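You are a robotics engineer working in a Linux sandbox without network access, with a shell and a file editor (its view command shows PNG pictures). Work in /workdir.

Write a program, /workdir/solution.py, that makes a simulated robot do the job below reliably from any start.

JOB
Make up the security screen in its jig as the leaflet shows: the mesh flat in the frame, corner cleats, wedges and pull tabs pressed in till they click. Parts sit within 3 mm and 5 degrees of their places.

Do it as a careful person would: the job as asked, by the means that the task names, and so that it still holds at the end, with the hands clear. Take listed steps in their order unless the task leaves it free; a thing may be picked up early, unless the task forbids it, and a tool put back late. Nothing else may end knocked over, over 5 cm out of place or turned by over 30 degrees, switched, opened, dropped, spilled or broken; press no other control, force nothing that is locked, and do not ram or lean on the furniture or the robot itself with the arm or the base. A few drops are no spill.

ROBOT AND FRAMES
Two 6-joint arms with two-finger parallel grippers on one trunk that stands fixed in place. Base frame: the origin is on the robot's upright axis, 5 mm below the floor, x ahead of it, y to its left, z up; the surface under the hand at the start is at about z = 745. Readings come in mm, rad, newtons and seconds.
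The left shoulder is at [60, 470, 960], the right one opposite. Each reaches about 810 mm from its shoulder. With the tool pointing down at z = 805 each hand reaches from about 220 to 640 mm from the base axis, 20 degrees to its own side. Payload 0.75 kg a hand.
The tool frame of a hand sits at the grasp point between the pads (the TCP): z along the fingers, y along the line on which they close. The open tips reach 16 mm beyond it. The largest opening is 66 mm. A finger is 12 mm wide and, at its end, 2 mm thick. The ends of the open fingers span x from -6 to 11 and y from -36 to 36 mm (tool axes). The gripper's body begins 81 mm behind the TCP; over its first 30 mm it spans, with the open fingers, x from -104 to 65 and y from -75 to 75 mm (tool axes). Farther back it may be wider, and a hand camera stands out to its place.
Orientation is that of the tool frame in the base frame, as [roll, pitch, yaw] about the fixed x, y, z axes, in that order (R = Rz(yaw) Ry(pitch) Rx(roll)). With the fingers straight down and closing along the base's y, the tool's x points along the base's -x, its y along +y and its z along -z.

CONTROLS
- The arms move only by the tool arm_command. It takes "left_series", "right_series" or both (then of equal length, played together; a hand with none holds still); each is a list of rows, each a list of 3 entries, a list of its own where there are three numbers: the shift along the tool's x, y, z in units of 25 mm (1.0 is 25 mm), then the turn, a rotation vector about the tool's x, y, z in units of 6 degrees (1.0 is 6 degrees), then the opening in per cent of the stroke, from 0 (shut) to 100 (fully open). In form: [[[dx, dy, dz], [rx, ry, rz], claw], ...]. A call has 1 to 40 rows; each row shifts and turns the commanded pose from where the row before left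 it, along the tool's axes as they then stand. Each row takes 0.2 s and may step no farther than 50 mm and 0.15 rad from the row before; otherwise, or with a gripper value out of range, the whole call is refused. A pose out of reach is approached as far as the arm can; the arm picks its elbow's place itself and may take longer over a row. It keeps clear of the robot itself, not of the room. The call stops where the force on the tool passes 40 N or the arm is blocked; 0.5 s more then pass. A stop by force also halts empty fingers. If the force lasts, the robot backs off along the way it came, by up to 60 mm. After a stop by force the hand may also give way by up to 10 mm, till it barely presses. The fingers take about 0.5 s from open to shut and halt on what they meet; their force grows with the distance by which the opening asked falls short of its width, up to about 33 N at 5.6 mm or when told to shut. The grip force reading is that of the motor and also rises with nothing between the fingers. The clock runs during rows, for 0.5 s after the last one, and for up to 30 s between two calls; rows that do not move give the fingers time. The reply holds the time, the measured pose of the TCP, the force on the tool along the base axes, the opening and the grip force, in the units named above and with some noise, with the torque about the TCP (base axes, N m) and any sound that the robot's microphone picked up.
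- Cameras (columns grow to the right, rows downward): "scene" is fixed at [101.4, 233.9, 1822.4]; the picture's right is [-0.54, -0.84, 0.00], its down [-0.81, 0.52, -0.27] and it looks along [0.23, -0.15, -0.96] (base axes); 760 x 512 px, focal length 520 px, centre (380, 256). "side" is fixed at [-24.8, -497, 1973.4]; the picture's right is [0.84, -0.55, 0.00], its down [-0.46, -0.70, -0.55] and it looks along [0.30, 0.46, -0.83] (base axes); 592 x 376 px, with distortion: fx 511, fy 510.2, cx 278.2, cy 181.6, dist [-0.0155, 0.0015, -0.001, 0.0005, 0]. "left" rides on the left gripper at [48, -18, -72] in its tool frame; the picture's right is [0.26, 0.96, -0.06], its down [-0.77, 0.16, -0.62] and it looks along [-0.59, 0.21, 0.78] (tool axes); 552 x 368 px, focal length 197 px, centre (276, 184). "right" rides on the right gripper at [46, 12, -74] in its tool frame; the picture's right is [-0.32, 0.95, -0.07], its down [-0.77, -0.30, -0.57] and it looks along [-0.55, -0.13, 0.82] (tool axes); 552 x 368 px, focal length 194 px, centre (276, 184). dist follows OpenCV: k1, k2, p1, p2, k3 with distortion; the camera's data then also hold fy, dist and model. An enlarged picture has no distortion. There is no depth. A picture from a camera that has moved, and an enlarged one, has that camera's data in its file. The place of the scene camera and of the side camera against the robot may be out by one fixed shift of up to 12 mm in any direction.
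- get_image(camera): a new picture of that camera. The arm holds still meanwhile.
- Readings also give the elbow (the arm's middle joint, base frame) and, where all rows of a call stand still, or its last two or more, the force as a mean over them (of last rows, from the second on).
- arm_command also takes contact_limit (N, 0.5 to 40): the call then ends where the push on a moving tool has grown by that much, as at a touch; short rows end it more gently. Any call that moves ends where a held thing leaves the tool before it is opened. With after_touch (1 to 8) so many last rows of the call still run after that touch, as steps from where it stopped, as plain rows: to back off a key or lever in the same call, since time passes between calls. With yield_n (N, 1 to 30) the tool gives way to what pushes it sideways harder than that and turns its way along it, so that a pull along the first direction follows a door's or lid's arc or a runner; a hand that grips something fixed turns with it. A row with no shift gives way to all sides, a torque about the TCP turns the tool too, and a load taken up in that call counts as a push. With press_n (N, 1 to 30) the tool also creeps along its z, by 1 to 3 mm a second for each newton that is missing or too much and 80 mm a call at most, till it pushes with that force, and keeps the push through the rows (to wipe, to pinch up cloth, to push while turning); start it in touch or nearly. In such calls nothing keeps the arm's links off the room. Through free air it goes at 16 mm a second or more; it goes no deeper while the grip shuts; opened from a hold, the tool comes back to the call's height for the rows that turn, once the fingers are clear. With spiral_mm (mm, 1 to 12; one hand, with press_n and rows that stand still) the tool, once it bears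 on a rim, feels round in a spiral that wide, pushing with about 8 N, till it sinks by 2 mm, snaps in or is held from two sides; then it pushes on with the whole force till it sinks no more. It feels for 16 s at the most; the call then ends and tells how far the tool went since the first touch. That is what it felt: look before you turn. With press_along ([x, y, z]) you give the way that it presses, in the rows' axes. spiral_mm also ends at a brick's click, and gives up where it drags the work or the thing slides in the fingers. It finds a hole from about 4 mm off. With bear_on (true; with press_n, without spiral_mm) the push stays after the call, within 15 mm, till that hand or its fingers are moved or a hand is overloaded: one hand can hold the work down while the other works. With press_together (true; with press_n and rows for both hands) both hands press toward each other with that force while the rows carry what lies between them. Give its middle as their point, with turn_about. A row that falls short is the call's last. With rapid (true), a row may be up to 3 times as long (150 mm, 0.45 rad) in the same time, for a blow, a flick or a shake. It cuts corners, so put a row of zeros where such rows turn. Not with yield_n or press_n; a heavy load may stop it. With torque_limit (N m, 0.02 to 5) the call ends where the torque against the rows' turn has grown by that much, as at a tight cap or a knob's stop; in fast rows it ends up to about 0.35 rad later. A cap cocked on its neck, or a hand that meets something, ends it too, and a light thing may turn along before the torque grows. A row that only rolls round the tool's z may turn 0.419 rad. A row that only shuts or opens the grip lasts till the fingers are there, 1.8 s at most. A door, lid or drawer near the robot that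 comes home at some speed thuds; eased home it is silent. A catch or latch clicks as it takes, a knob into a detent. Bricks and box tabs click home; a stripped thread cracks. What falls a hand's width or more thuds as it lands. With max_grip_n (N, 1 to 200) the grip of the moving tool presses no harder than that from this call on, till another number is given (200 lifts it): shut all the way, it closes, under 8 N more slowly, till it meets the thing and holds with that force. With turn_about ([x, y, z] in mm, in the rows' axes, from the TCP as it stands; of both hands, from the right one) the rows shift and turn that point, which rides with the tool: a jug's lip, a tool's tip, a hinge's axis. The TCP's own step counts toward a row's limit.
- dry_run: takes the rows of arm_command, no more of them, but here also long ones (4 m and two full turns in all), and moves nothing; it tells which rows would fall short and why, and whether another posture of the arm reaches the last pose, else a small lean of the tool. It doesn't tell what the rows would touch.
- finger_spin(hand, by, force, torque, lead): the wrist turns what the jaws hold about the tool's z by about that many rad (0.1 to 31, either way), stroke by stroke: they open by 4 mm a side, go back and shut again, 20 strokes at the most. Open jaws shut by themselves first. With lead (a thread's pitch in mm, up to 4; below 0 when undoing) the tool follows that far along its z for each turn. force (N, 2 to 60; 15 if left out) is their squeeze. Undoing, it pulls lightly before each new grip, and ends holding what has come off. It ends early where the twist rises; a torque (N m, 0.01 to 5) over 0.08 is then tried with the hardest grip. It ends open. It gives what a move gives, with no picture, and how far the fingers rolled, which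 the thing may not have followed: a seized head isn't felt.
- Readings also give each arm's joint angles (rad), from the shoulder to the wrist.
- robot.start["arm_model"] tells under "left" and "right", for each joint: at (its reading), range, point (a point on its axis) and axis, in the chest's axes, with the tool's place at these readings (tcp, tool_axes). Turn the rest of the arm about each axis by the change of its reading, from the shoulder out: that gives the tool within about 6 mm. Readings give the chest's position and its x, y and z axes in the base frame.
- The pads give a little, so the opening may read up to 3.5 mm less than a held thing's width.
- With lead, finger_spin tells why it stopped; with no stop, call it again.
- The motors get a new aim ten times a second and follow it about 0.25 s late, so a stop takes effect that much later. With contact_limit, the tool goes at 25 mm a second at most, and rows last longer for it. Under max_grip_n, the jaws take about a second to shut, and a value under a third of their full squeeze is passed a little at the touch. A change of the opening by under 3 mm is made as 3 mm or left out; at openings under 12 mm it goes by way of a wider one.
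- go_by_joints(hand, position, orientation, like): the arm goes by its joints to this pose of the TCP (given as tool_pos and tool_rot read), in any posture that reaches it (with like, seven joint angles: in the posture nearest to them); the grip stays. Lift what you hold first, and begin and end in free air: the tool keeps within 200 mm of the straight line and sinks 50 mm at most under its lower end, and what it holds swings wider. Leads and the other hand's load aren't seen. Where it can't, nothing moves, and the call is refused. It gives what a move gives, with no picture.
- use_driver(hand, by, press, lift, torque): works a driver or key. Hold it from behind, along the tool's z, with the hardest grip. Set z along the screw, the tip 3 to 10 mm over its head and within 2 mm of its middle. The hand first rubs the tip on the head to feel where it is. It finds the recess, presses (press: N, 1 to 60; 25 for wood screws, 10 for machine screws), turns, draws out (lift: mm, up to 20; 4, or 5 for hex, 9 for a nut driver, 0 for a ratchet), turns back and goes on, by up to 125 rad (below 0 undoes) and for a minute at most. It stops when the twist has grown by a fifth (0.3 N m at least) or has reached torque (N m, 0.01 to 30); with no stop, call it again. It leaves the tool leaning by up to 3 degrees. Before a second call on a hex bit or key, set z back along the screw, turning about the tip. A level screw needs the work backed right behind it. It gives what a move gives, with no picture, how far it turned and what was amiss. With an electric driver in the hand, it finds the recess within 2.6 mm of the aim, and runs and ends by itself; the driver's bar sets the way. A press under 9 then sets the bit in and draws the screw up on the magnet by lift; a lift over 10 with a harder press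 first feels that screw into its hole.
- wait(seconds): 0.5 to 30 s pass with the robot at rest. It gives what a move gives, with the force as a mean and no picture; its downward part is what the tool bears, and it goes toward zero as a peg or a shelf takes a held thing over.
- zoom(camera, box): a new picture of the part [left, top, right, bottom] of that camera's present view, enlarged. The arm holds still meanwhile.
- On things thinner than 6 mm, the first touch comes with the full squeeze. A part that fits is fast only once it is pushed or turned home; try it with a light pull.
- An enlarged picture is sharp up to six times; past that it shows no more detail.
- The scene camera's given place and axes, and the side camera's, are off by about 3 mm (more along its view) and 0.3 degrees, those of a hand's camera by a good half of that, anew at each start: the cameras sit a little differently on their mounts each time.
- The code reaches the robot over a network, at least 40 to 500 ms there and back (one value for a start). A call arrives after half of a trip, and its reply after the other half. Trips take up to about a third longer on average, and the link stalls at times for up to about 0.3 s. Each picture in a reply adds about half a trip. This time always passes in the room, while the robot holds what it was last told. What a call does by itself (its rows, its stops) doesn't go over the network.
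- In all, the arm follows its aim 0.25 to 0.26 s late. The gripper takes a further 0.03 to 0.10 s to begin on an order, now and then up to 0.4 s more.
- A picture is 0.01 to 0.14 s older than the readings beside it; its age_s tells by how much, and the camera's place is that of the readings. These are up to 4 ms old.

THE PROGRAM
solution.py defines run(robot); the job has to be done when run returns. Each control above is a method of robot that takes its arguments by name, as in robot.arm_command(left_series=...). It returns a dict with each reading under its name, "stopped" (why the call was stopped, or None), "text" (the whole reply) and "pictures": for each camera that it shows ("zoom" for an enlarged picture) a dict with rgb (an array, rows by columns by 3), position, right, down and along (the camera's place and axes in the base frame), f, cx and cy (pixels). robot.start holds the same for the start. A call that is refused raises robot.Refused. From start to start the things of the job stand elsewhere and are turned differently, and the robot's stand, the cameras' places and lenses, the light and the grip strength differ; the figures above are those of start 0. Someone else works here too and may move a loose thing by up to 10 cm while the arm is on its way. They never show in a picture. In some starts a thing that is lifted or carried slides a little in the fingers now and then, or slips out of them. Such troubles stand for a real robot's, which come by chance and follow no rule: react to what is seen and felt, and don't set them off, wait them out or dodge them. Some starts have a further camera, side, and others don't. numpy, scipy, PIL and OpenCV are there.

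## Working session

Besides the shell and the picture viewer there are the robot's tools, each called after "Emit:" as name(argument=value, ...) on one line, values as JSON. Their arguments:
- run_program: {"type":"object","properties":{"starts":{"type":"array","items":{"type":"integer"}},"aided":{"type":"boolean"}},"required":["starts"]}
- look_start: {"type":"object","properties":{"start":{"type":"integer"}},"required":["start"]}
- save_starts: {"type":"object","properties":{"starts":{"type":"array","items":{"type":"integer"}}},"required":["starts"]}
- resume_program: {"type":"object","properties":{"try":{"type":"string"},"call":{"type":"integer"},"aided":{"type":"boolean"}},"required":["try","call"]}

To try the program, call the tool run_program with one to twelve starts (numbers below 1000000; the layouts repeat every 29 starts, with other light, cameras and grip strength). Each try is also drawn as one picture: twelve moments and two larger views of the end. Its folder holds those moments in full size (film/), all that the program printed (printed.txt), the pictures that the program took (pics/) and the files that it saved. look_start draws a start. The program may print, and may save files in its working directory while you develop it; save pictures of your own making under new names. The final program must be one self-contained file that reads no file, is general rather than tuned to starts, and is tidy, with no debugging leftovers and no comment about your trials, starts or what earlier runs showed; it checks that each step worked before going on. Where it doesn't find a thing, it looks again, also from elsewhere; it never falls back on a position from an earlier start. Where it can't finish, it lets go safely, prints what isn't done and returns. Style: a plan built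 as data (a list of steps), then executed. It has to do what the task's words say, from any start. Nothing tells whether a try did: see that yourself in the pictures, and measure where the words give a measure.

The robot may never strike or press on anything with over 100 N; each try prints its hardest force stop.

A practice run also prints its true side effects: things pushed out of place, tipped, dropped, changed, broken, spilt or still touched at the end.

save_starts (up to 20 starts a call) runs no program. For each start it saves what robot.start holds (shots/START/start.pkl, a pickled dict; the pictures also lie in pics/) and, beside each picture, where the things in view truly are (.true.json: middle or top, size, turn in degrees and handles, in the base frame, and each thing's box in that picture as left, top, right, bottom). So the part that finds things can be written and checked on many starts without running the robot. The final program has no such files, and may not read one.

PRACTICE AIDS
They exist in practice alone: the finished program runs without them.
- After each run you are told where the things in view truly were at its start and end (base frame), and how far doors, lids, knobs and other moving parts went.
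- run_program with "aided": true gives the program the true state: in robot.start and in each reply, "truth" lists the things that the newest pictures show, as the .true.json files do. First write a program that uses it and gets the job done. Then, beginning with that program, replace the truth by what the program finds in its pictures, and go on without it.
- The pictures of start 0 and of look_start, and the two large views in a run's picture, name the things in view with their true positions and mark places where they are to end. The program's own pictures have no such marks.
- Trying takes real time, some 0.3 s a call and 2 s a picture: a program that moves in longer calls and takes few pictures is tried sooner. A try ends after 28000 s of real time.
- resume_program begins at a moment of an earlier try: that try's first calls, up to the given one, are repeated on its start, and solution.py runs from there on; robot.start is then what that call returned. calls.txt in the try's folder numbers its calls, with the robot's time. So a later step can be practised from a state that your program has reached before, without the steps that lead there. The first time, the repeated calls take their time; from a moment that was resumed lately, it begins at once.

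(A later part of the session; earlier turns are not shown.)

```bash
cd /workdir && cat src/f_arm.py src/g_plan.py
```

```text
# ---------------------------------------------------------------- moving an arm

def stride(first, second):
    """The length of a step between two tool poses; a turn counts like the arc of a 330 mm lever."""
    twist = twist_between(first, second)
    return max(np.linalg.norm(twist[:3]), 330 * np.linalg.norm(twist[3:]))


def along_pads(pose):
    """The steepest way up that keeps the pads of a tool in this pose in their planes."""
    return unit(Z - pose[2, 1] * pose[:3, 1])


class Arm:
    """One arm with its gripper and camera.  Poses are the tool's true ones, on the scene camera's map.

    Friction makes each joint trail its command by a lag that depends on the way it last moved; the lags are
    learnt as the arm goes and added to the commands.  The joints are springs, so a force is a further offset.
    """
    STROKE, READING_SIGNS = 65.9, {'left': (-1, 1, 1, -1, 1, -1), 'right': 1}
    FAST, BRISK, SLOW = 36.0, 15.0, 5.0
    HOOK = np.array([14, 26, 24, 24, 24, 26]) / 1000
    LAG_LIMIT = np.array([25, 55, 55, 60, 45, 35]) / 1000
    STIFFNESS = np.array([100, 260, 200, 25, 100, 18]) * 1000.0

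    def __init__(self, robot, side):
        self.robot, self.side = robot, side
        self.joints = self.width = None
        self.clicks, self.knocks, self.adrift = 0, 0, True
        self.note(robot.start)
        self.aim, self.opening = chain(side, self.joints)[0], self.STROKE
        self.calibration = Calibration(side, inv(self.aim) @ View(robot.start['pictures'][side]).told)
        self.lags = np.array([[-5, -30, -13, -2, -3, -5], [5, -5, -2, 2, 3, 5]]) / 1000
        self.ways = np.zeros(6)
        self.load = self.load_in_tool = self.load_width = None

    def note(self, reply):
        """Takes in the readings; gives the reason if the robot stopped."""
        pose = shift(reply[f'{self.side}_tool_pos'])
        pose[:3, :3] = Rotation.from_euler('xyz', reply[f'{self.side}_tool_rot']).as_matrix()
        self.joints, self.width = joints_of(self.side, pose), reply[f'{self.side}_grip_width']
        self.clicks += bool(re.search('heard.*(snap|click)', reply['text']))
        self.adrift |= 'out of reach' in reply['text']
        return reply['stopped']

    @property
    def pose(self):
        return self.calibration.tool(self.joints)

    @property
    def tip(self):
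        return apply(self.pose, TIP)

    @property
    def fingers(self):
        return Body(finger_shape(round(2 * self.width) / 2), self.pose)

    def joints_for(self, pose):
        return np.clip(self.calibration.joints(pose), JOINT_LOW, JOINT_HIGH)

    def give(self, force):
        """The offsets of the joints' commands that make the fingertips push with this force."""
        pose, rates = chain(self.side, self.joints)
        return rates.T @ np.r_[force, np.cross(pose[:3, :3] @ TIP, force)] / self.STIFFNESS

    def lose_aim(self):
        self.aim, self.adrift = chain(self.side, self.joints + self.lags.mean(0))[0], True

    def anchor(self):
        """Restates the commanded pose, which a stop leaves unknown.  The tool has to be in free air."""
        if self.adrift:
            self.lose_aim()
            angles = Rotation.from_matrix(self.aim[:3, :3]).as_euler('xyz')
            posture = np.insert(self.joints * self.READING_SIGNS[self.side], 2, 0)
            with contextlib.suppress(self.robot.Refused):
                self.adrift = bool(self.note(self.robot.go_by_joints(
                    hand=self.side, position=self.aim[:3, 3].tolist(), orientation=angles.tolist(), like=posture.tolist())))

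    def send(self, aims, touching=False):
        """Commands these poses in turn; tells whether all went through.  Only an intended touch may stop them."""
        rows, claw = [], float(np.clip(100 * self.opening / self.STROKE, 0, 100))
        for aim in aims:
            count = int(stride(self.aim, aim) / 48) + 1
            for step in [twist_between(self.aim, aim) / count] * count:
                row, self.aim = inv(self.aim) @ twisted(self.aim, step), twisted(self.aim, step)
                rows.append([(row[:3, 3] / 25).tolist(), (rotvec(row) / (6 * DEG)).tolist(), claw])
        for first in range(0, len(rows), 40):
            stop = self.note(self.robot.arm_command(**{f'{self.side}_series': rows[first:first + 40]})) or ''
            if stop:
                self.lose_aim()
            if self.load and ('left the tool' in stop or self.width < max(self.load_width - 4, 0.3)):
                thing, self.load = self.load, None
                raise Lost(thing, 'slipped out of the fingers')
            if stop and not touching:
                self.knocks += 1
                raise Trouble(f'the {self.side} arm was {stop.split(";")[0]}')
            if stop:
                return False
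        return True

    def follow(self, *legs, force=np.zeros(3), touching=False):
        """Goes straight in joint space along legs of (joints, mm a row)."""
        start, aims, give = self.joints, [], self.give(force)
        for end, pace in legs:
            poses = [chain(self.side, joints)[0] for joints in np.linspace(start, end, 5)]
            count = max(1, round(4 * max(map(stride, poses, poses[1:])) / pace))
            for joints in np.linspace(start, end, count + 1)[1:]:
                self.ways = np.clip(self.ways + (end - start) / count / 0.0015, -1, 1)
                lag = self.lags.mean(0) + self.ways * (self.lags[1] - self.lags[0]) / 2
                aims.append(chain(self.side, joints + lag + give)[0])
            start = end
        return self.send(aims, touching)

    def arrive(self, pose, legs=()):
        """Comes down on the pose through free air with every joint on the move, and learns the lags from it."""
        goal = self.joints_for(pose)
        back = self.joints_for(shift(14 * Z) @ pose) - goal
        rising = (back < 0.004).astype(int)
        hook = goal + (1 - 2 * rising) * np.maximum(np.abs(back), self.HOOK)
        self.anchor()
        self.follow(*legs, (hook, self.BRISK), (hook, self.BRISK), (goal, 9.0))
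        miss = goal - self.joints
        if np.abs(miss).max() > 0.08:
            self.lose_aim()
            self.knocks += 1
            raise Trouble(f'the {self.side} arm did not get where it was sent')
        if not self.adrift:
            change = np.clip(miss, -0.015, 0.015) * np.where(rising == [[0], [1]], 0.6, 0.2)
            self.lags = np.clip(self.lags + change, -self.LAG_LIMIT, self.LAG_LIMIT)
            self.adrift = (np.abs(self.lags) == self.LAG_LIMIT).any()

    def settle(self, pose, points, tolerance):
        """Repeats the arrival until these points of the tool frame lie within the tolerance, which widens."""
        for attempt in range(16):
            if (apart(self.pose, pose, points) < np.multiply(tolerance, 1.14 ** attempt)).all():
                return
            self.arrive(pose)
        raise Trouble(f'the {self.side} arm does not come to rest where it should')

    def glide(self, step, pace=SLOW):
        """Shifts the tool in a straight line; it may touch things on the way."""
        count = int(np.linalg.norm(step) / 25) + 1
        legs = [(self.joints_for(shift(step * (k + 1) / count) @ self.pose), pace) for k in range(count)]
        return self.follow(*legs, touching=True)

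    def rise(self):
        self.glide(32 * along_pads(self.pose), 8.0)

    def sink(self, depth, up=Z):
        """Lowers the fingertips by this much, or till they bear lightly on something."""
        height = self.tip[2] - depth
        going = self.glide(-depth * up / up[2])
        for _ in range(2):
            if going and self.tip[2] > height + 1.0:
                going = self.send([shift(max(height - self.tip[2], -2.5) * Z) @ self.aim], touching=True)

    def press(self, most):
        """Bears down ever harder, up to about this force or till something clicks, and lets off again."""
        start, give, clicks, tip = joints_of(self.side, self.aim), self.give(-Z), self.clicks, self.tip
        for force in np.linspace(0, most, int(np.ceil(most / 6)) + 1)[1:]:
            if not self.send([chain(self.side, start + (force - less) * give)[0] for less in (2.5, 0)], touching=True):
                return self.clicks > clicks
            if self.clicks > clicks or np.linalg.norm(self.tip - tip) > 9:
                break
        self.send([chain(self.side, start + share * force * give)[0] for share in (0.6, 0.3, 0)], touching=True)
        return self.clicks > clicks

    def drag(self, pose, load):
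        """Takes the tool to the pose with the fingertips bearing on something, pulling as much as friction asks."""
        goal, pull = apply(pose, TIP), np.zeros(3)
        way = unit((goal - self.tip) * (1, 1, 0))
        for _ in range(10 + int(np.linalg.norm(goal - self.tip) / 8)):
            tip, left = self.tip, twist_between(self.pose, pose, self.tip) * (1, 1, 0, 1, 1, 1)
            step = left * min(1, 15 / max(np.linalg.norm(left[:3]), 1))
            joints = self.joints_for(twisted(self.pose, step, tip))
            if not self.follow((joints, self.SLOW), force=pull - load * Z, touching=True):
                return
            short = (tip + step[:3] - self.tip) * (1, 1, 0)
            pull += unit(short) * min(0.5 + 0.2 * np.linalg.norm(short), 1.5)
            if (goal - self.tip) @ way < 0.4 or np.linalg.norm(pull) > 1.3 * load or abs(goal - self.tip)[2] > 9:
                break
        self.follow((self.joints, self.SLOW), force=-load * Z, touching=True)

    def grip(self, opening):
        self.opening = opening
        self.send([self.aim] * 2)

    def sweep(self, poses, openings):
        for pose, self.opening in zip(poses, openings):
            self.follow((self.joints_for(pose), 9.0))

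    def picture(self):
        view = View(self.robot.get_image(camera=self.side)['pictures'][self.side])
        self.joints = joints_of(self.side, view.told @ inv(self.calibration.mount))
        view.pose = self.camera(self.calibration.values)
        self.calibration.wander(self.pose[:3, 3])
        return view

    def camera(self, values):
        return self.calibration.camera(self.joints, values)

    def learn_fingers(self, view):
        """Finds the camera's place on the gripper from how it sees the fingers."""
        tips, roots = (Body(finger_shape(self.width, FINGER_SECTIONS[k:k + 2]), np.eye(4)) for k in (0, 1))
        self.calibration.learn(view, self.calibration.camera_in_tool, TIP, [tips], [roots], doubt_of(0.5, 0.2))


# ---------------------------------------------------------------- choosing grips, ways and resting places

# pose: of the tool in the part's frame; opening: before the fingers shut; depth: of the fingertips below the top;
# dig: how much lower the hand is sent, so that a fingertip bears on what the part lies on;
# steeper: how much steeper than usual the hand stays as it takes and lays the mesh, to keep clear of things behind it.
Grip = namedtuple('Grip', 'pose width opening depth cost dig steeper', defaults=(0.0, (0.0, 0.0)))
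Hold = namedtuple('Hold', 'cost arm grip pose')
Move = namedtuple('Move', 'cost arm thing grip goal manner')
COST = operator.attrgetter('cost')
LEANS = (0, 10, -10, 20, -20, 28, -28, 35, -35, 41, -41, 46, -46, 50, -50)
RELEASE_ROOM, RELAY_COST = 7.0, 2.0
BITE, STEEP, SLOPE, STEEPER = 14.0, 40 * DEG, 17 * DEG, np.array([0, 7, 14, 21]) * DEG
GAPES = (28.0, 23.0, 18.0, 13.0)
WEDGE_SPOTS = {'long wedge': (0, 25, 55, 70, 90, 103.5), 'short wedge': (0, 12, 25, 45, 57)}  # The last is the end.
# To right a wedge: its roll as it lies and as it is let go, the tool's roll, and the grips' sideways offset and dig.
WEDGE_ROLLS = ((49, 0, 35, -1.6, 3.4), (90, 56, 0, 0.0, 0.0), (180, 111, 20, -0.5, 3.8))


def pinches(spots, width, depth, rolls=(0,), yaw=0.0, leans=LEANS, room=11.0, spare=0.0):
    """Grips across a part; a spot is the point between the fingertips, at their least height, with its cost."""
    grips = []
    for (*spot, cost), lean, roll, flip in itertools.product(spots, leans, rolls, (0, np.pi)):
        rise = max(width / 2 * np.sin(abs(roll) * DEG), spare) + 5 * np.sin(abs(lean) * DEG)
        pose = (shift(spot + rise * Z) @ turn(yaw * Z) @ turn(roll * DEG * X) @ turn(lean * DEG * Y)
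                @ turn(flip * Z) @ DOWN @ shift(-TIP))
        camera_low = max(0, -pose[2, 0])
        grips.append(Grip(pose, width, width + room, depth,
                          cost + (lean / 45) ** 2 + 2 * camera_low ** 2 + abs(roll) / 6))
    return grips


def spots_along(offsets, y, z, lever):
    return [(way * x, y, z, (x / lever) ** 2) for x in offsets for way in SIDES[:1 + bool(x)]]


def near_an_end(grips, half):
    """Makes those grips on a wedge dearer in which the hand's camera does not see an end from close by."""
    ends = [max(apply(inv(grip.pose), [(half, 0, 15), (-half, 0, 15)]).tolist()) - HAND_CAMERA for grip in grips]
    return [grip._replace(cost=grip.cost + 1.5 * (np.arctan2(x, z) > 2 * DEG)) for grip, (x, _, z) in zip(grips, ends)]


@functools.lru_cache(maxsize=None)
def upright_grips(name, scale):
    """The grips on a part that stands as it does in the screen."""
    if 'bar' in name:
        offsets = scale * np.array((0, 20, 38, 52, 64, 75) if 'long' in name else (0, 14, 30, 46))
        return pinches(spots_along(offsets, BAR_WIDTH / 2 * scale, 2.0, 42), BAR_WIDTH * scale, 12 * scale,
                       (0, 6, -6, 11, -11, 15, -15))
    rolls = (0, 7, -7, 14, -14)
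    if 'wedge' in name:
        *offsets, half = scale * np.array(WEDGE_SPOTS[name])
        return near_an_end(pinches(spots_along(offsets, 0, 6.8 * scale, 70), 16 * scale, 8 * scale, rolls, spare=2.0), half)
    if name == 'cleat':
        spots = [(x * scale, 7.75 * scale, 7.6 * scale, ((x - 22) / 25) ** 2) for x in (25, 33, 41)]
        return [grip for legs, yaw in ((spots, 0), ([(y, x, z, cost) for x, y, z, cost in spots], np.pi / 2))
                for grip in pinches(legs, 15 * scale, 8 * scale, rolls, yaw, spare=2.0)]
    return [grip for width, yaw, cost in ((7, 0, 0), (26, np.pi / 2, 0.3))
            for grip in pinches([(0, 0, 16 * scale, cost)], width * scale, 13 * scale, rolls, yaw)]


def toppled_grips(kind, pose, scale):
    """For a part that lies on another face: that face, grips to carry it, grips to roll it on, and how far to."""
    roll = np.arctan2(pose[2, 1], pose[2, 2]) / DEG
    if kind.name == 'tab':
        faces, spots = (90, 0), [(0, -4.7 * scale, 1.5, 0)]
        sets = [pinches(spots, 26 * scale, 13 * scale, yaw=np.pi / 2, leans=leans, room=14)
                for leans in ((0, 15, -15, -30), (-33, -38, -42, -46))]
    elif 'wedge' in kind.name:
        *faces, tilt, aside, dig = min(WEDGE_ROLLS, key=lambda row: abs(row[0] - roll))
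        *offsets, half = scale * np.array(WEDGE_SPOTS[kind.name])
        spots = spots_along(offsets, aside, 3.0, 70)
        sets = [near_an_end([grip._replace(dig=dig) for grip in pinches(spots, 16 * scale, 15 * scale, [angle])], half)
                for angle in (0, tilt)]
    else:
        faces, sets = (roll, 0), [[], []]
    before, after = rolled(*faces)
    frame = inv(lying(kind.shape, before, 0, 0, 0, 0))
    return before, *([grip._replace(pose=frame @ grip.pose) for grip in grips] for grips in sets), after


def top_spots(kind):
    """Where the fingertips may press on a part, with the costs."""
    x, y, z = kind.shape.high
    if kind.name == 'cleat':
        return [(x * a, y * b, z, 0) for a, b in ((0.18, 0.18), (0.6, 0.16), (0.16, 0.6))]
    if kind.name == 'mesh':
        return [(a, b, z, (a * a + b * b) / 50 ** 2) for a in (0, 25, -25, 50, -50) for b in (0, 20, -20)]
    offsets = [0] if kind.name == 'tab' else x * np.array((0, 0.35, 0.7))
    return spots_along(offsets, kind.shape.middle[1], z, 70)


def touches(spots, opening=0.0):
    """Ways to set the lowest corners of the fingertips down on the spots."""
    grips = [grip for yaw in range(0, 180, 20) for grip in pinches(spots, 0.0, 0.0, yaw=yaw * DEG, room=opening)]
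    return [grip._replace(pose=shift(5 * np.sign(grip.pose[2, 0].round(3)) * grip.pose[:3, 0] * (1, 1, 0)) @ grip.pose)
            for grip in grips]


def sheet_grips(shape):
    """Grips on the faces of the mesh, where it juts out farthest from its rest."""
    (x, y, z), grips = shape.high, []
    shares = (0, 0.4, -0.4, 0.8, -0.8)
    spots = [(x, y * share, 180) for share in shares] + [(x * share, y, 270) for share in shares]
    for (*spot, inward), swing, flip, way in itertools.product(spots, (0, 18, -18, 35, -35, 50, -50), SIDES, (0, np.pi)):
        pose = (turn(way * Z) @ shift(*spot, z / 2) @ turn((inward + swing) * DEG * Z) @ turn(np.pi / 2 * Y)
                @ turn(flip * np.pi / 2 * Z) @ shift(BITE * Z - TIP))
        if (np.abs(apply(pose, TIP)[:2]) < (x - 7, y - 7)).all():
            grips.append(Grip(pose, z, GAPES[0] + 16, 0.0, (inv(pose)[0, 3] / 60) ** 2 + (swing / 70) ** 2))
    return grips


def sheet_path(body, grip, in_frame):
    """Tool poses from outside a lying sheet's edge to where the lower finger has tilted the sheet into the grip.

    The gripper is too broad to lie level this near the table, so it starts steeply and flattens as the edge rises.
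    """
    flat = body.pose @ grip.pose
    edge, way = apply(flat, TIP - BITE * Z), unit(flat[:3, 2] * (1, 1, 0))
    beyond, axis = (corners_of(body) - edge) @ way, np.cross(Z, way)
    steeper = grip.steeper[in_frame]
    lever, lift, slope, slant = ((beyond.max(), 13.0, SLOPE + steeper, 0.0) if in_frame
                                 else (beyond.mean() + 45, 0.0, SLOPE, steeper))
    path = [shift((1 - share) * lift * Z) @ turn(share * slope * axis, edge + lever * way)
            @ turn(((1 - share) * (STEEP + steeper / 2) + share * slant) * axis, edge)
            @ shift((gape - grip.width) / 2 * Z) @ flat for share, gape in zip(np.linspace(0, 1, len(GAPES)), GAPES)]
    return [shift(-28 * way) @ path[0], *path]


def strain(arm, poses):
    """How awkward these tool poses are for the arm; infinite out of its reach, or with the gripper on the table."""
    joints = arm.calibration.joints(poses)
    room = np.ones((*joints.shape[:-1], 7))
    room[..., :6] = np.minimum(joints - JOINT_LOW, JOINT_HIGH - joints) / (0.4, 0.17, 0.45, 1.4, 0.25, 0.6)
    room[..., 6] = (poses[..., 2, :3] @ GRIPPER.corners.T).min(-1) + poses[..., 2, 3] > TABLE_HEIGHT + 6
    near = (room > 0.1).all(-1) & (poses[..., 0, 3] < 420)
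    if near.any():
        room[near, 6] = (plinth_room(arm.side, joints[near]) - 3) / 20
    room = np.clip(room, 0.1, 1)
    return np.where((room > 0.1).all(-1), ((1 - room) ** 2 * (0.8 + 0.4 / room)).sum(-1), np.inf)


def hand_fits(pose, opening, obstacles):
    """Whether the gripper and the fingers keep clear of the obstacles."""
    return (gap(Body(GRIPPER, pose), obstacles, 8.0) > 6.0
            and gap(Body(finger_shape(round(opening)), pose), obstacles, 8.0) > -1.0)


def alike(kind, pose):
    """The poses that look the same as this one."""
    return [pose, pose @ HALF_TURN][:1 + kind.symmetric]


def cheapest(options):
    return min(filter(None, options), key=COST, default=None)


def wary(grips, shunned):
    """Makes those grips dearer that are like the ones that have given trouble."""
    return [grip._replace(cost=grip.cost + sum(stride(grip.pose, bad) < 90 for bad in shunned)) for grip in grips]


def holds(arms, poses, grips, obstacles, room=1.0):
    """Yields the ways to hold a thing that has one of the poses, best first, with this much more opening."""
    found, table = [], np.array([grip.pose for grip in grips])
    for arm, pose in itertools.product(arms, poses) if grips else ():
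        found += [Hold(cost + grip.cost, arm, grip, pose) for cost, grip in zip(strain(arm, pose @ table), grips)]
    for hold in sorted(found, key=COST)[:400]:
        if hold.cost < np.inf and hand_fits(hold.pose @ hold.grip.pose, hold.grip.opening + room, obstacles):
            yield hold


def direct(bench, arm, thing, grips, seat):
    """The best move with which the arm takes the thing straight to its seat."""
    obstacles = bench.bodies(thing)
    costs = strain(arm, thing.pose @ np.array([grip.pose for grip in grips]))
    grips = [grip._replace(cost=grip.cost + cost / 2) for grip, cost in zip(grips, costs) if cost < np.inf]
    return next((Move(cost, arm, thing, grip, goal, 'seat')
                 for cost, _, grip, goal in holds([arm], alike(thing.kind, seat), grips, obstacles, -4.0)
                 if hand_fits(thing.pose @ grip.pose, grip.opening + 1, obstacles)), None)


def relay(bench, arms, thing, grips, face, later):
    """The best move that lays the thing down on the face, such that one of the later holds can take it there."""
    obstacles = bench.bodies(thing)
    first = list(itertools.islice(holds(arms, [thing.pose], grips, obstacles), 240))
    first = first[:20] + first[20::5]
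    places, crowding = bench.free_places(thing, face) if first and later else ([], [])
    if not len(places):
        return None
    costs = [np.array([hold.cost + strain(hold.arm, places @ hold.grip.pose) / 2 for hold in group])
             for group in (first, later)]
    bounds, best = crowding + costs[0].min(0) + costs[1].min(0), None

    def fitting(group, column, place):
        order = [k for k in np.argsort(column)[:8] if column[k] < np.inf]
        return next(((column[k], group[k]) for k in order
                     if hand_fits(place @ group[k].grip.pose, group[k].grip.opening + 3, obstacles)), (np.inf, None))

    for k in np.argsort(bounds)[:600]:
        if bounds[k] + RELAY_COST + 0.2 > (best.cost if best else 1e9):
            break
        (cost, hold), (more, _) = (fitting(group, table[:, k], places[k]) for group, table in zip((first, later), costs))
        cost += more + crowding[k] + RELAY_COST
        if cost < (best.cost if best else np.inf):
            best = Move(cost, hold.arm, thing, hold.grip, places[k], 'relay')
    return best


def put_aside(bench, move):
    """A move that ends this one by laying its thing down wherever that is easy."""
    _, arm, thing, grip, *_ = move
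    face = min(thing.kind.faces, key=lambda face: np.linalg.norm((face - arm.pose @ arm.load_in_tool)[2, :3]))
    places, crowding = bench.free_places(thing, face)
    costs = crowding + strain(arm, places @ inv(arm.load_in_tool)) if len(places) else []
    for k in np.argsort(costs)[:300]:
        if costs[k] < np.inf and hand_fits(places[k] @ inv(arm.load_in_tool), grip.opening, bench.bodies(thing)):
            return move._replace(goal=places[k])
    raise Trouble(f'there is no room for the {thing.kind.name}')


def haul(bench, arms, thing, grips):
    """The best move that drags the thing by its top to where it is easier to take."""
    obstacles, shape = bench.bodies(thing), thing.kind.shape
    hold = next(holds(arms, [thing.pose], touches(top_spots(thing.kind)), obstacles), None)
    fixed = bench.bodies(*(other for other in bench.things if not other.seated and other.kind.name not in ('board', 'mesh')))
    moves = []
    for angle in range(0, 360, 30) if hold else ():
        way, cost = turn(angle * DEG * Z)[:3, 0], hold.cost + 2 * RELAY_COST
        for length in range(15, 100, 15):
            goal = shift(length * way) @ thing.pose
            if gap(Body(shape, shift(3 * Z) @ goal), fixed) < 2 or strain(hold.arm, goal @ hold.grip.pose) == np.inf:
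                break
            cost += 0.1 + 4 * (gap(Body(shape, shift(3 * Z) @ goal), obstacles) < 2)
            if length % 30 == 0:
                later = next(holds([hold.arm], [goal], grips[::3], obstacles, 5.0), None)
                far = 15 + np.linalg.norm((goal[:3, 3] - SHOULDERS[hold.arm.side])[:2]) / 30
                moves.append(Move(cost + (later.cost if later else far), hold.arm, thing, hold.grip, goal, 'haul'))
    return cheapest(moves)


def part_move(bench, arms, things, seat, shunned):
    """The best move that takes one of the things to the seat, or nearer to that; None if there is none."""
    def options(thing):
        """Yields the thing's moves, the more roundabout ones later."""
        if thing.pose[2, 2] > 0.85:
            yield cheapest(direct(bench, arm, thing, grips, seat) for arm in arms)
            yield relay(bench, arms, thing, grips, np.eye(4), seating)
            yield haul(bench, arms, thing, grips)
            return
        thing.pose = max(alike(kind, thing.pose), key=lambda pose: pose[2, 1])
        face, carrying, rolling, next_face = toppled_grips(kind, thing.pose, bench.scale)
        last_roll = rolling and next_face[2, 2] > 0.9
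        yield cheapest(direct(bench, arm, thing, wary(rolling, shunned), seat) for arm in arms if last_roll)
        yield relay(bench, arms, thing, wary(rolling, shunned), next_face, seating if last_roll else rolling_on(next_face))
        yield None if moves else relay(bench, arms, thing, wary(carrying, shunned), face, rolling_on(face))

    def rolling_on(pose):
        """The holds that roll a thing on after it has been let go in this pose and has sunk onto a face."""
        face, _, rolling, _ = toppled_grips(kind, pose, bench.scale)
        return [Hold(grip.cost + RELAY_COST, arm, grip._replace(pose=inv(pose) @ face @ grip.pose), None)
                for arm in arms for grip in rolling]

    kind, moves = things[0].kind, []
    grips = wary(upright_grips(kind.name, bench.scale), shunned)
    seating = list(itertools.islice(holds(arms, alike(kind, seat), grips, bench.bodies(*things), -4.0), 120))
    seating = seating[:20] + seating[20::5]
    for detours, found in enumerate(zip(*map(options, things)), 1):
        moves += filter(None, found)
        if moves and seating and cheapest(moves).cost < seating[0].cost + detours * (RELAY_COST + 0.8):
            break
    return cheapest(moves)


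def sheet_move(bench, arms, things, seat, shunned):
    """The best move that takes the mesh to its seat; None if there is none."""
    def approach(arm, grip, body, in_frame):
        """The cost, extra steepness and last pose of the best path to where the sheet lies."""
        paths = np.array([sheet_path(body, grip._replace(steeper=(extra, extra)), in_frame) for extra in STEEPER])
        costs = strain(arm, paths.reshape(-1, 4, 4)).reshape(len(paths), -1).max(1) + STEEPER / (18 * DEG)
        opening = GAPES[0] if in_frame else grip.opening
        return next(((costs[k], STEEPER[k], paths[k, -1]) for k in np.argsort(costs) if costs[k] < np.inf
                     and all(hand_fits(pose, opening, bench.bodies(thing)) for pose in paths[k])), None)

    (thing,), best = things, None
    for grip, arm in itertools.product(sorted(wary(sheet_grips(thing.kind.shape), shunned), key=COST), arms):
        taking = (not best or grip.cost < best.cost) and approach(arm, grip, thing.body, False)
        for goal in alike(thing.kind, seat) if taking else ():
            laying = approach(arm, grip, Body(thing.kind.shape, goal), True)
            if laying:
                costs, steeper, ends = map(np.array, zip(taking, laying))
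                sway = np.linalg.norm((arm.calibration.tool(arm.joints_for(ends).mean(0)) - ends.mean(0))[2, :3])
                cost = grip.cost + costs.sum() + 12 * sway ** 2
                best = cheapest([best, Move(cost, arm, thing, grip._replace(steeper=tuple(steeper)), goal, 'spread')])
    return best


def attitude(move):
    """The goal of the load, tilted as little as the arm's reach asks for, given how it now sits in the fingers."""
    _, arm, thing, grip, goal, _ = move
    tip, corners = apply(goal @ inv(arm.load_in_tool), TIP), apply(goal, thing.kind.shape.corners)
    angles, axes = np.linspace(-2.5, 2.5, 15) ** 3 * DEG, turn(heading(goal) * Z)[:3, :2]
    tilts = np.array([turn(axes @ pair, tip) for pair in itertools.product(angles, angles)])
    tilts = tilts[strain(arm, tilts @ goal @ inv(arm.load_in_tool)) < strain(arm, goal @ grip.pose) + 2]
    if not len(tilts):
        raise Trouble(f'the arm cannot get the {thing.kind.name} there as it is held')
    tilt = min(tilts, key=lambda tilt: np.ptp((apply(tilt, corners) - corners)[:, 2]))
    return shift((corners - apply(tilt, corners))[:, 2].max() * Z) @ tilt @ goal


def viewpoint(arm, point, height):
    """A tool pose this high above the point from which the hand's camera sees it."""
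    x, y = (point - SHOULDERS[arm.side])[:2]
    out = np.clip(np.hypot(x, y) + 20, 250, 600)
    return (shift(*SHOULDERS[arm.side][:2], point[2] + height) @ turn(np.arctan2(y, x) * Z) @ shift(out * X)
            @ turn(-max(out - 520, 0) / 400 * Y) @ DOWN)


def route(arm, goal, obstacles):
    """The lowest way through the air to above the goal, as legs for the arm."""
    carried = [Body(GRIPPER, np.eye(4)), Body(finger_shape(round(max(arm.width, arm.opening))), np.eye(4))]
    carried += [Body(arm.load.kind.shape, arm.load_in_tool)] if arm.load else []

    def lowest(pose):
        return min(apply(pose, corners_of(body))[:, 2].min() for body in carried) - TABLE_HEIGHT

    def room(pose):
        return min(lowest(pose) - 15, *(gap(Body(shape, pose @ place), obstacles) for shape, place in carried))

    trials = []
    for drawn_in, height in itertools.product((0, 0.25, 0.5), (55, 85, 130)):
        up, over = (arm.joints_for(shift(max(height - lowest(pose), 0) * Z) @ pose) for pose in (arm.pose, goal))
        middle = np.clip((up + over) / 2 + drawn_in * np.array([0, -0.6, 1, 0, -0.4, 0]), JOINT_LOW, JOINT_HIGH)
        samples = np.vstack([np.linspace(up, middle, 8), np.linspace(middle, over, 8)[1:]])
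        rooms = [plinth_room(arm.side, samples).min() + 10, *(room(arm.calibration.tool(joints)) for joints in samples)]
        trials.append((min(rooms), up, middle, over))
        if trials[-1][0] > 15:
            break
    _, up, middle, over = max(trials, key=lambda trial: trial[0])
    return [(up, Arm.BRISK), (middle, Arm.FAST), (over, Arm.FAST)]
```

```bash
cd /workdir && cat src/h_work.py
```

```text
# ---------------------------------------------------------------- the work

PADS = np.array([(x, y, 15.0) for x in (-25, 30) for y in (-15, 15)])
MOST_ROUNDS, MOST_KNOCKS, MOST_SEARCHES = 16, 4, 4
LIGHT_PUSH, FIRM_PUSH = 6.0, 30.0
NUDGES = [shift((k > 1) * 1.2 * turn(k * 137.5 * DEG * Z)[:3, 0]) for k in range(10)]


def nearest_alike(thing, seat):
    return min(alike(thing.kind, seat), key=lambda pose: stride(pose, thing.pose))


def misfit(thing, seat):
    """How far the thing's corners are from their places at most: sideways, and in height."""
    gaps = apart(thing.pose, nearest_alike(thing, seat), thing.kind.shape.corners)
    return gaps[:2].max(), gaps[2]


class Fitter:
    """Carries out the steps of the plan with whichever arm suits."""

    def __init__(self, robot):
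        self.bench, self.arms = Bench(robot), [Arm(robot, side) for side in SHOULDERS]
        self.parked, self.calibrated = set(), set()
        self.step = self.move = self.nudges = None
        self.shunned, self.drifts = [], {}
        self.margins = itertools.cycle((0, 7, -7))  # Jagged edges can look like wires, but not at every enlargement.

    # ---- getting about

    def park(self, arm):
        if arm not in self.parked:
            way = np.sign(SHOULDERS[arm.side][1])
            pose = shift(190, way * 660, 1030) @ turn(way * 0.9 * Z) @ DOWN
            arm.anchor()
            arm.follow(*route(arm, pose, self.bench.bodies(arm.load)))
            self.parked.add(arm)

    def clear_view(self):
        for arm in self.arms:
            self.park(arm)

    def travel(self, arm, pose):
        for other in self.arms:
            if other is not arm:
                self.park(other)
        arm.adrift |= arm in self.parked  # A stop of the other arm resets this one's command as well.
        self.parked.discard(arm)
        arm.arrive(pose, route(arm, pose, self.bench.bodies(arm.load)))

    def nearest_arm(self, point):
        return min(self.arms, key=lambda arm: np.linalg.norm(point - SHOULDERS[arm.side]) + 60 * (arm in self.parked))

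    # ---- looking

    def survey(self, anew):
        self.clear_view()
        if 'jig' not in self.bench.fixtures:
            self.bench.find_jig()
        self.bench.survey(self.step.kind, anew)

    def surroundings(self, arm, *but):
        if arm.load:
            arm.load.pose = arm.pose @ arm.load_in_tool
        return [arm.fingers, *self.bench.bodies(*but)]

    def look(self, arm):
        """A picture from the hand, placed by the jig and the parts that are known to sit in it."""
        view, bench = arm.picture(), self.bench
        if np.linalg.norm((arm.pose - bench.jig)[:2, 3]) < 240:
            seated = [thing for thing in bench.things if thing.seated and thing.kind.name != 'mesh']
            landmarks = [bench.fixtures['jig'], *(thing.body for thing in seated)]
            others = [body for body in self.surroundings(arm, *seated) if body is not landmarks[0]]
            arm.calibration.learn(view, arm.camera, arm.pose[:3, 3], landmarks, others, least=0.4)
        return view

    def calibrate(self, arm):
        """Looks at the jig in several postures of the wrist."""
        if arm in self.calibrated:
            return
        x, y = self.bench.jig[:2, 3] - SHOULDERS[arm.side][:2]
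        toward = shift(*SHOULDERS[arm.side][:2], self.bench.jig[2, 3]) @ turn(np.arctan2(y, x) * Z)
        near = min(np.hypot(x, y) - 60, 540)
        arm.opening = Arm.STROKE
        postures = ((-60, 0, 110, 20, 0, 0), (0, 50, 85, 25, 15, 60), (-20, -50, 80, 5, -15, -60),
                    (20, 0, 75, 30, -15, 10), (0, 0, 75, 0, 10, 120))
        for out, aside, up, lean, roll, spin in postures:
            self.travel(arm, toward @ shift(near + out, aside, up) @ turn(DEG * np.array([roll, -lean, 0]))
                        @ turn(spin * DEG * Z) @ DOWN)
            arm.learn_fingers(self.look(arm))
        self.calibrated.add(arm)

    def refind(self, arm, thing):
        """Finds a loose thing with the hand's camera; on the dark frame, only few of its edges show."""
        view = self.bench.prepared(self.look(arm), thing.kind, thing.middle)
        least = (0.18 if self.bench.on_jig(thing.middle) else 0.35) * 0.75 ** self.bench.times_lost(thing)
        found = arm.calibration.learn(view, arm.camera, thing.middle, [thing.body], self.surroundings(arm, thing),
                                      thing.doubt, least)
        if not found:
            raise Lost(thing, 'is not where it was')
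        thing.pose, thing.merit = found.motion @ thing.pose, max(thing.merit, 2 * found.share)

    def inspect(self, arm, thing):
        """Goes to look at a thing from above."""
        self.calibrate(arm)
        arm.opening = Arm.STROKE
        self.travel(arm, viewpoint(arm, thing.middle, 60))
        self.refind(arm, thing)

    def search(self, kind):
        """The loose parts of a kind; if the scene camera has found none, the hands look for one."""
        bench = self.bench
        spots = [thing.middle for thing in bench.lost[-1:] + bench.of_kind('board')] + [bench.jig[:3, 3]]
        spots += [(x, y) for y in (500, 300, 100, -100, -300, -480) for x in (330, 540)]
        for x, y, *_ in spots:
            point = np.array([x, y, TABLE_HEIGHT])
            arm = self.nearest_arm(point)
            if not bench.loose(kind.name) and hand_fits(viewpoint(arm, point, 140), 0, bench.bodies()):
                self.calibrate(arm)
                arm.opening = 0
                self.travel(arm, viewpoint(arm, point, 140))
                bench.find(Plan(self.look(arm), bench.beyond_table), kind)
        if not bench.loose(kind.name):
            bench.vain_searches[kind.name] += 1
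            raise Trouble(f'no {kind.name} is to be found')
        return bench.loose(kind.name)

    def watch_load(self, arm, play=1.0, roll=0.4):
        """Finds where the load sits in the fingers: about where it did, or slid some way along the pads."""
        view, thing = self.look(arm), arm.load
        sights = [(view, self.surroundings(arm, thing))]
        little = doubt_of(play * np.array([0.3, 0.1, 0.3]), (roll, 0.5 * play, 0.15 * play), arm.pose)
        guesses = [(thing.pose, little, 7), (thing.pose, little + doubt_of((4, 0, 3), (1, 8, 0), arm.pose), 0)]
        thing.pose = best_guess(sights, thing.kind.shape, apply(arm.pose, TIP - 4 * Z), guesses)[0]
        arm.load_in_tool = inv(arm.pose) @ thing.pose

    def review(self, arm, thing, seat):
        """Takes a part to be in its seat, unless the picture speaks against that; tells whether the part shows."""
        guesses = [(nearest_alike(thing, seat), doubt_of(0.7, (0.5, 0.2, 0.2), seat), 11),
                   (thing.pose, doubt_of(2.0, (2.5, 1.5, 1.5), seat), 0)]
        sights = [(self.look(arm), self.surroundings(arm, thing))]
        pose, share = best_guess(sights, thing.kind.shape, thing.middle, guesses)
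        thing.pose = pose if share > 0.35 else guesses[0][0]
        return share > 0.35

    def watch_sheet(self, thing):
        self.clear_view()
        pose = self.bench.mesh_on_frame(next(self.margins))
        if pose is None:
            raise Lost(thing, 'is not to be seen on the frame')
        thing.pose = pose

    # ---- handling

    def pick(self, move):
        _, arm, thing, grip, *_ = move
        self.calibrate(arm)
        arm.opening, up = grip.opening, along_pads(thing.pose @ grip.pose)
        scoop = 4 * (Z - up[2] * up)  # Of a rolled hand, the lower finger is to touch first.
        self.travel(arm, shift((grip.depth + 28) * up) @ thing.pose @ grip.pose)
        for _ in range(2):
            self.refind(arm, thing)
            arm.settle(shift((grip.depth + 5) * up + scoop) @ thing.pose @ grip.pose, PADS, (1.2, 1.2, 2.0))
        arm.sink((arm.tip - scoop - apply(thing.pose @ grip.pose, TIP))[2] + grip.dig, up)
        arm.grip(0)
        if not -3.5 < arm.width - grip.width < 3:
            self.shunned.append(grip.pose)
            raise Lost(thing, 'was missed by the fingers')
        offset = twist_between(inv(grip.pose), inv(arm.pose) @ thing.pose, TIP) * (1, 0, 1, 1, 1, 0)
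        arm.load, arm.load_in_tool, arm.load_width = thing, twisted(inv(grip.pose), offset, TIP), arm.width
        side = max(np.vstack([arm.load_in_tool[:3, :3].T * way for way in SIDES]), key=lambda axis: axis[1])
        if side[1] > 0.9 and arm.width < grip.width - 0.65:  # The fingers are this close only if it lies flat to them.
            arm.load_in_tool, side = turn(np.cross(side, Y), TIP - 3 * Z) @ arm.load_in_tool, Y
        arm.glide(35 * Z, 9.0)
        self.watch_load(arm, 4.0, 1 + 20 * abs(side[2]))

    def bring(self, move, height, slack=1.0):
        """Holds the load at this height exactly above its goal."""
        _, arm, thing, *_ = move
        self.travel(arm, shift((height + 18) * Z) @ attitude(move) @ inv(arm.load_in_tool))
        self.watch_load(arm)
        for attempt in range(8):
            place, tolerance = shift(height * Z) @ attitude(move), slack * 1.12 ** attempt * np.array([0.5, 0.5, 1.4])
            arm.settle(place @ inv(arm.load_in_tool), apply(arm.load_in_tool, thing.kind.shape.corners), tolerance)
            self.watch_load(arm)
            if (apart(thing.pose, place, thing.kind.shape.corners) < 1.5 * tolerance).all():
                return
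        raise Trouble(f'the {thing.kind.name} does not come to rest above its place')

    def lower(self, move, beyond=0.0):
        """Lowers the load till it is at its goal where the fingers hold it."""
        arm = move.arm
        arm.sink((arm.tip - apply(move.goal @ inv(arm.load_in_tool), TIP))[2] + beyond)

    def insert(self, move):
        """Lowers the load into its seat, and presses it once it has entered; tells whether it is in."""
        _, arm, thing, grip, goal, _ = move
        clicks, above = arm.clicks, arm.tip
        self.lower(move)
        self.drifts[arm] = 0.3 * self.drifts[arm] + np.clip(arm.tip - above, -3, 3) * (0.6, 0.6, 0)
        for force in (LIGHT_PUSH, FIRM_PUSH):
            arm.press(force)
            thing.clicked = self.step.clicks and arm.clicks > clicks
            if thing.clicked:
                return True
            self.watch_load(arm, 2.0, 2.0)
            seen = max((thing.middle - apply(goal, thing.kind.shape.middle))[2], misfit(thing, goal)[1] - 3.5)
            height = min(seen, (arm.tip - apply(goal @ grip.pose, TIP))[2] + 4.5)
            if height > 6.6 or not self.step.clicks:
                break
        return height < 4.5

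    def release(self, arm):
        arm.load.pose, arm.load = arm.pose @ arm.load_in_tool, None
        arm.grip(arm.width + RELEASE_ROOM + 1)
        arm.rise()

    def set_down(self, move):
        _, arm, thing, _, goal, _ = move
        shape = thing.kind.shape
        self.bring(move, 6.0, 3.0)
        self.lower(move, 0.8)
        self.release(arm)
        face = min(thing.kind.faces, key=lambda face: np.linalg.norm((face - goal)[2, :3]))
        floor = corners_of(Body(shape, goal))[:, 2].min()
        thing.pose = lying(shape, face, *thing.middle[:2], heading(thing.pose), floor)
        thing.doubt = doubt_of((2.5, 2.5, 0.7), (2, 1, 3), turn(heading(thing.pose) * Z))

    def touch(self, arm, thing, grip):
        """Sets the fingertips down on the thing; gives how much higher than expected they met it."""
        self.calibrate(arm)
        arm.opening, pose = grip.opening, thing.pose @ grip.pose
        self.travel(arm, shift(25 * Z) @ pose)
        self.look(arm)
        arm.settle(shift(8 * Z) @ pose, PADS, (1.2, 1.2, 2.0))
        arm.sink((arm.tip - apply(pose, TIP))[2] + 2.5)
        return (arm.tip - apply(pose, TIP))[2]

    # ---- the manners of a move

    def relay(self, move):
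        self.pick(move)
        self.set_down(move)
        if np.abs(move.thing.pose - move.goal)[2, :3].max() > 0.05:  # It was let go on an edge, to tumble.
            self.bench.things.remove(move.thing)
            self.survey(anew=False)

    def haul(self, move):
        _, arm, thing, grip, goal, _ = move
        self.touch(arm, thing, grip)
        start = arm.pose
        arm.drag(goal @ inv(thing.pose) @ start, LIGHT_PUSH)
        twist = twist_between(start, arm.pose, apply(start, TIP)) * (1, 1, 0, 0, 0, 1)
        thing.pose, way = twisted(thing.pose, twist, apply(start, TIP)), np.linalg.norm(twist[:3])
        thing.doubt = doubt_of((1.5 + way / 8, 1.5 + way / 8, 0.7), (1, 1, 1 + way / 12))
        arm.rise()

    def seat(self, move):
        _, arm, thing, _, goal, _ = move
        self.pick(move)
        for nudge in itertools.islice(self.nudges, 5):
            aimed = move._replace(goal=shift(-self.drifts[arm]) @ goal @ shift(-self.step.outward * Y) @ nudge)
            self.bring(aimed, self.step.height)
            if self.insert(aimed):
                break
            arm.glide(15 * Z)
        else:
            raise Trouble(f'the {thing.kind.name} does not go in')
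        self.release(arm)
        thing.doubt = doubt_of(1.5, (2, 1.5, 1.5), thing.pose)
        if not (thing.clicked or self.review(arm, thing, goal) or self.step.clicks):
            raise Lost(thing, 'is not where it was put')

    def spread(self, move):
        """Takes the mesh by its faces and lays it on the frame, far edge first."""
        _, arm, thing, grip, goal, _ = move
        self.inspect(arm, thing)
        thing.doubt, arm.opening = doubt_of(1.0, 0.7), grip.opening
        outside, under, *tilting = sheet_path(thing.body, grip, False)
        self.travel(arm, outside)
        arm.settle(outside, PADS, (2.0, 2.0, 2.0))
        self.look(arm)
        arm.glide((under - arm.pose)[:3, 3])
        in_tool = inv(grip.pose) @ shift((apply(under, TIP) - arm.tip) * (1, 1, 0) @ thing.pose[:3, :3])
        arm.grip(GAPES[0])
        arm.sweep(tilting, GAPES[1:])
        arm.grip(0)
        arm.load, arm.load_in_tool, arm.load_width = thing, in_tool, grip.width
        arm.glide(35 * Z, 9.0)
        self.look(arm)
        outside, *tilting = sheet_path(Body(thing.kind.shape, goal), grip._replace(pose=inv(arm.load_in_tool)), True)
        self.travel(arm, shift(25 * Z) @ tilting[-1])
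        self.look(arm)
        arm.settle(shift(15 * Z) @ tilting[-1], apply(arm.load_in_tool, thing.kind.shape.corners), (1.5, 1.5, 3.0))
        arm.glide((tilting[-1] - arm.pose)[2, 3] * Z)
        arm.load = None
        arm.grip(GAPES[-1])
        arm.sweep(tilting[-2::-1], GAPES[-2::-1])
        self.look(arm)
        arm.glide((outside - tilting[0])[:3, 3])
        arm.glide(30 * Z, 9.0)
        thing.pose, thing.doubt = shift(1.3 * Z) @ goal, doubt_of((5, 5, 1), (1, 1, 3))

    # ---- finishing a part that has been put in

    def press_home(self, thing, seat):
        """Presses on the part where it stands highest, till it sits; tells whether it does."""
        spots = top_spots(thing.kind)
        for attempt in range(4):
            aside, high = misfit(thing, seat)
            if thing.clicked or aside < 2.5 and high < 2.5 and (attempt == 3 or not self.step.clicks):
                return True
            if attempt == 3 or aside > 4 or high > 6:
                break
            weighted = [(*spot, cost - apply(thing.pose, spot)[2] / 2) for *spot, cost in spots]
            hold = next(holds(self.arms, [thing.pose], touches(weighted), self.bench.bodies(thing)), None)
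            if not hold:
                break
            self.touch(hold.arm, thing, hold.grip)
            thing.clicked = hold.arm.press(FIRM_PUSH + 3 * attempt if self.step.clicks else 2 * LIGHT_PUSH)
            pressed = apply(hold.grip.pose, TIP)
            felt = (hold.arm.tip - apply(seat, pressed))[2] > -4
            hold.arm.rise()
            spots = [(*spot, cost + 3 * (np.linalg.norm(spot - pressed) < 10)) for *spot, cost in spots]
            if not (thing.clicked or self.review(hold.arm, thing, seat) or felt):
                raise Lost(thing, 'is not where it was put')
        return False

    def ease_in(self, thing, seat):
        """Slides the mesh on the frame till it drops into its recess; tells whether it has."""
        if not self.bench.on_jig(thing.middle):
            return False
        fits = 0
        for _ in range(8):
            # A mesh that is caught on the rim by a hair seems to fit, too; a further push takes it in.
            self.watch_sheet(thing)
            goal = nearest_alike(thing, seat)
            fits = (fits + 1) * (misfit(thing, goal)[0] < 1.4)
            if fits == 2:
                return True
            way = np.clip((inv(thing.pose) @ goal)[:3, 3], -0.5, 0.5) * (2, 2, 0)
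            spots = [(*spot, cost - spot @ way / 60) for *spot, cost in top_spots(thing.kind)]
            hold = next(holds(self.arms, [thing.pose], touches(spots, 45), self.bench.bodies(thing)), None)
            if not hold:
                break
            twist = twist_between(thing.pose, goal @ shift(1.5 * way)) * (1, 1, 0, 0, 0, 1)
            self.haul(Move(0, hold.arm, thing, hold.grip, twisted(thing.pose, twist), 'haul'))
        raise Trouble('the mesh does not drop into its recess')

    # ---- the steps

    def advance(self):
        """Does the next thing that the step needs; tells whether the step is done."""
        bench, step = self.bench, self.step
        seat = bench.jig @ shift((bench.scale - 1) * step.place[:3, 3]) @ step.place
        things = self.search(bench.kinds[step.kind])
        things = [thing for thing in things if thing.merit >= SURE] or things
        things = [thing for thing in things if bench.on_jig(thing.middle)] or things
        for thing in things:
            if step.finish(self, thing, seat):
                thing.pose, thing.seated = nearest_alike(thing, seat), True
                return True
        self.move = step.choose(bench, self.arms, things, seat, self.shunned)
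        if not self.move:
            self.inspect(self.nearest_arm(things[0].middle), things[0])
            raise Trouble(f'no hand can take the {step.kind} as it lies')
        if self.move.manner == 'haul':
            self.inspect(self.move.arm, self.move.thing)
        getattr(self, self.move.manner)(self.move)
        return False

    def free_hands(self):
        """Lays down what the hands hold, and lifts them clear."""
        for arm in set(self.arms) - self.parked:
            with contextlib.suppress(Trouble):
                if arm.load:
                    arm.glide(20 * Z)
                    self.set_down(put_aside(self.bench, self.move))
            if arm.load:
                corners = corners_of(Body(arm.load.kind.shape, arm.pose @ arm.load_in_tool))
                arm.sink(max((corners[:, 2] - self.bench.floor_under(corners, arm.load)).min(), 1))
                self.release(arm)
            else:
                arm.grip(arm.width + 12)
                arm.rise()

    def carry_out(self, step):
        """Works at the step till it has been checked as done; after trouble, it begins again with a new look."""
        self.step, self.move, self.shunned, self.nudges = step, None, [], itertools.cycle(NUDGES)
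        self.drifts, troubled = dict.fromkeys(self.arms, np.zeros(3)), False
        for rounds in range(MOST_ROUNDS):
            try:
                if troubled:
                    self.free_hands()
                if troubled or not rounds:
                    self.survey(anew=not rounds)
                troubled = False
                if self.advance():
                    return
            except Trouble as trouble:
                print(f'{step.title}: {trouble}')
                troubled = True
                if isinstance(trouble, Lost):
                    self.bench.lose(trouble.thing)
                if self.move:
                    self.shunned.append(self.move.grip.pose)
            if sum(arm.knocks for arm in self.arms) >= MOST_KNOCKS:
                raise Trouble('the arms keep meeting something')
            if self.bench.vain_searches[step.kind] >= MOST_SEARCHES:
                break
        raise Trouble('it has not worked after many attempts')


# ---------------------------------------------------------------- the plan

# place: in the jig's frame; the part is lined up at this height above it, and this far outward, before it goes in.
Step = namedtuple('Step', 'title kind place clicks choose finish height outward',
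                  defaults=(False, part_move, Fitter.press_home, 13.0, 0.0))
NEAR, RIGHT, FAR, LEFT = range(4)


def frame_side(side, inward=0.0, up=0.0, along=0.0):
    """A pose on one side of the frame, in the jig's frame."""
    half, reach = (FRAME_LONG, FRAME_SHORT)[::SIDES[side % 2]]
    return turn(side * np.pi / 2 * Z) @ shift(along * half, inward - reach, up)


PLAN = [
    Step('far long bar', 'long bar', frame_side(FAR)),
    Step('near long bar', 'long bar', frame_side(NEAR)),
    Step('left short bar', 'short bar', frame_side(LEFT), height=19.0, outward=1.2),
    Step('right short bar', 'short bar', frame_side(RIGHT), height=19.0, outward=1.2),
    Step('far left cleat', 'cleat', frame_side(LEFT, 0, 6.2, -1), clicks=True),
    Step('far right cleat', 'cleat', frame_side(FAR, 0, 6.2, -1), clicks=True),
    Step('near right cleat', 'cleat', frame_side(RIGHT, 0, 6.2, -1), clicks=True),
    Step('near left cleat', 'cleat', frame_side(NEAR, 0, 6.2, -1), clicks=True),
    Step('mesh', 'mesh', shift(BAR_LEDGE * Z), choose=sheet_move, finish=Fitter.ease_in),
    Step('far long wedge', 'long wedge', frame_side(FAR, 24.1, 7), clicks=True),
    Step('near long wedge', 'long wedge', frame_side(NEAR, 24.1, 7), clicks=True),
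    Step('right short wedge', 'short wedge', frame_side(RIGHT, 24.1, 7), clicks=True),
    Step('left short wedge', 'short wedge', frame_side(LEFT, 24.1, 7), clicks=True),
    Step('left pull tab', 'tab', frame_side(LEFT, 8.6, 6.2), clicks=True, height=20.0),
    Step('right pull tab', 'tab', frame_side(RIGHT, 8.6, 6.2), clicks=True, height=20.0),
]


def run(robot):
    fitter, done = Fitter(robot), 0
    try:
        for step in PLAN:
            fitter.carry_out(step)
            done += 1
    except (Trouble, robot.Refused) as trouble:
        print(f'Giving up: {trouble}.')
    with contextlib.suppress(Trouble, robot.Refused):
        fitter.free_hands()
        fitter.clear_view()
    print('Not done: ' + ', '.join(step.title for step in PLAN[done:]) if PLAN[done:] else 'The screen is made up.')
```

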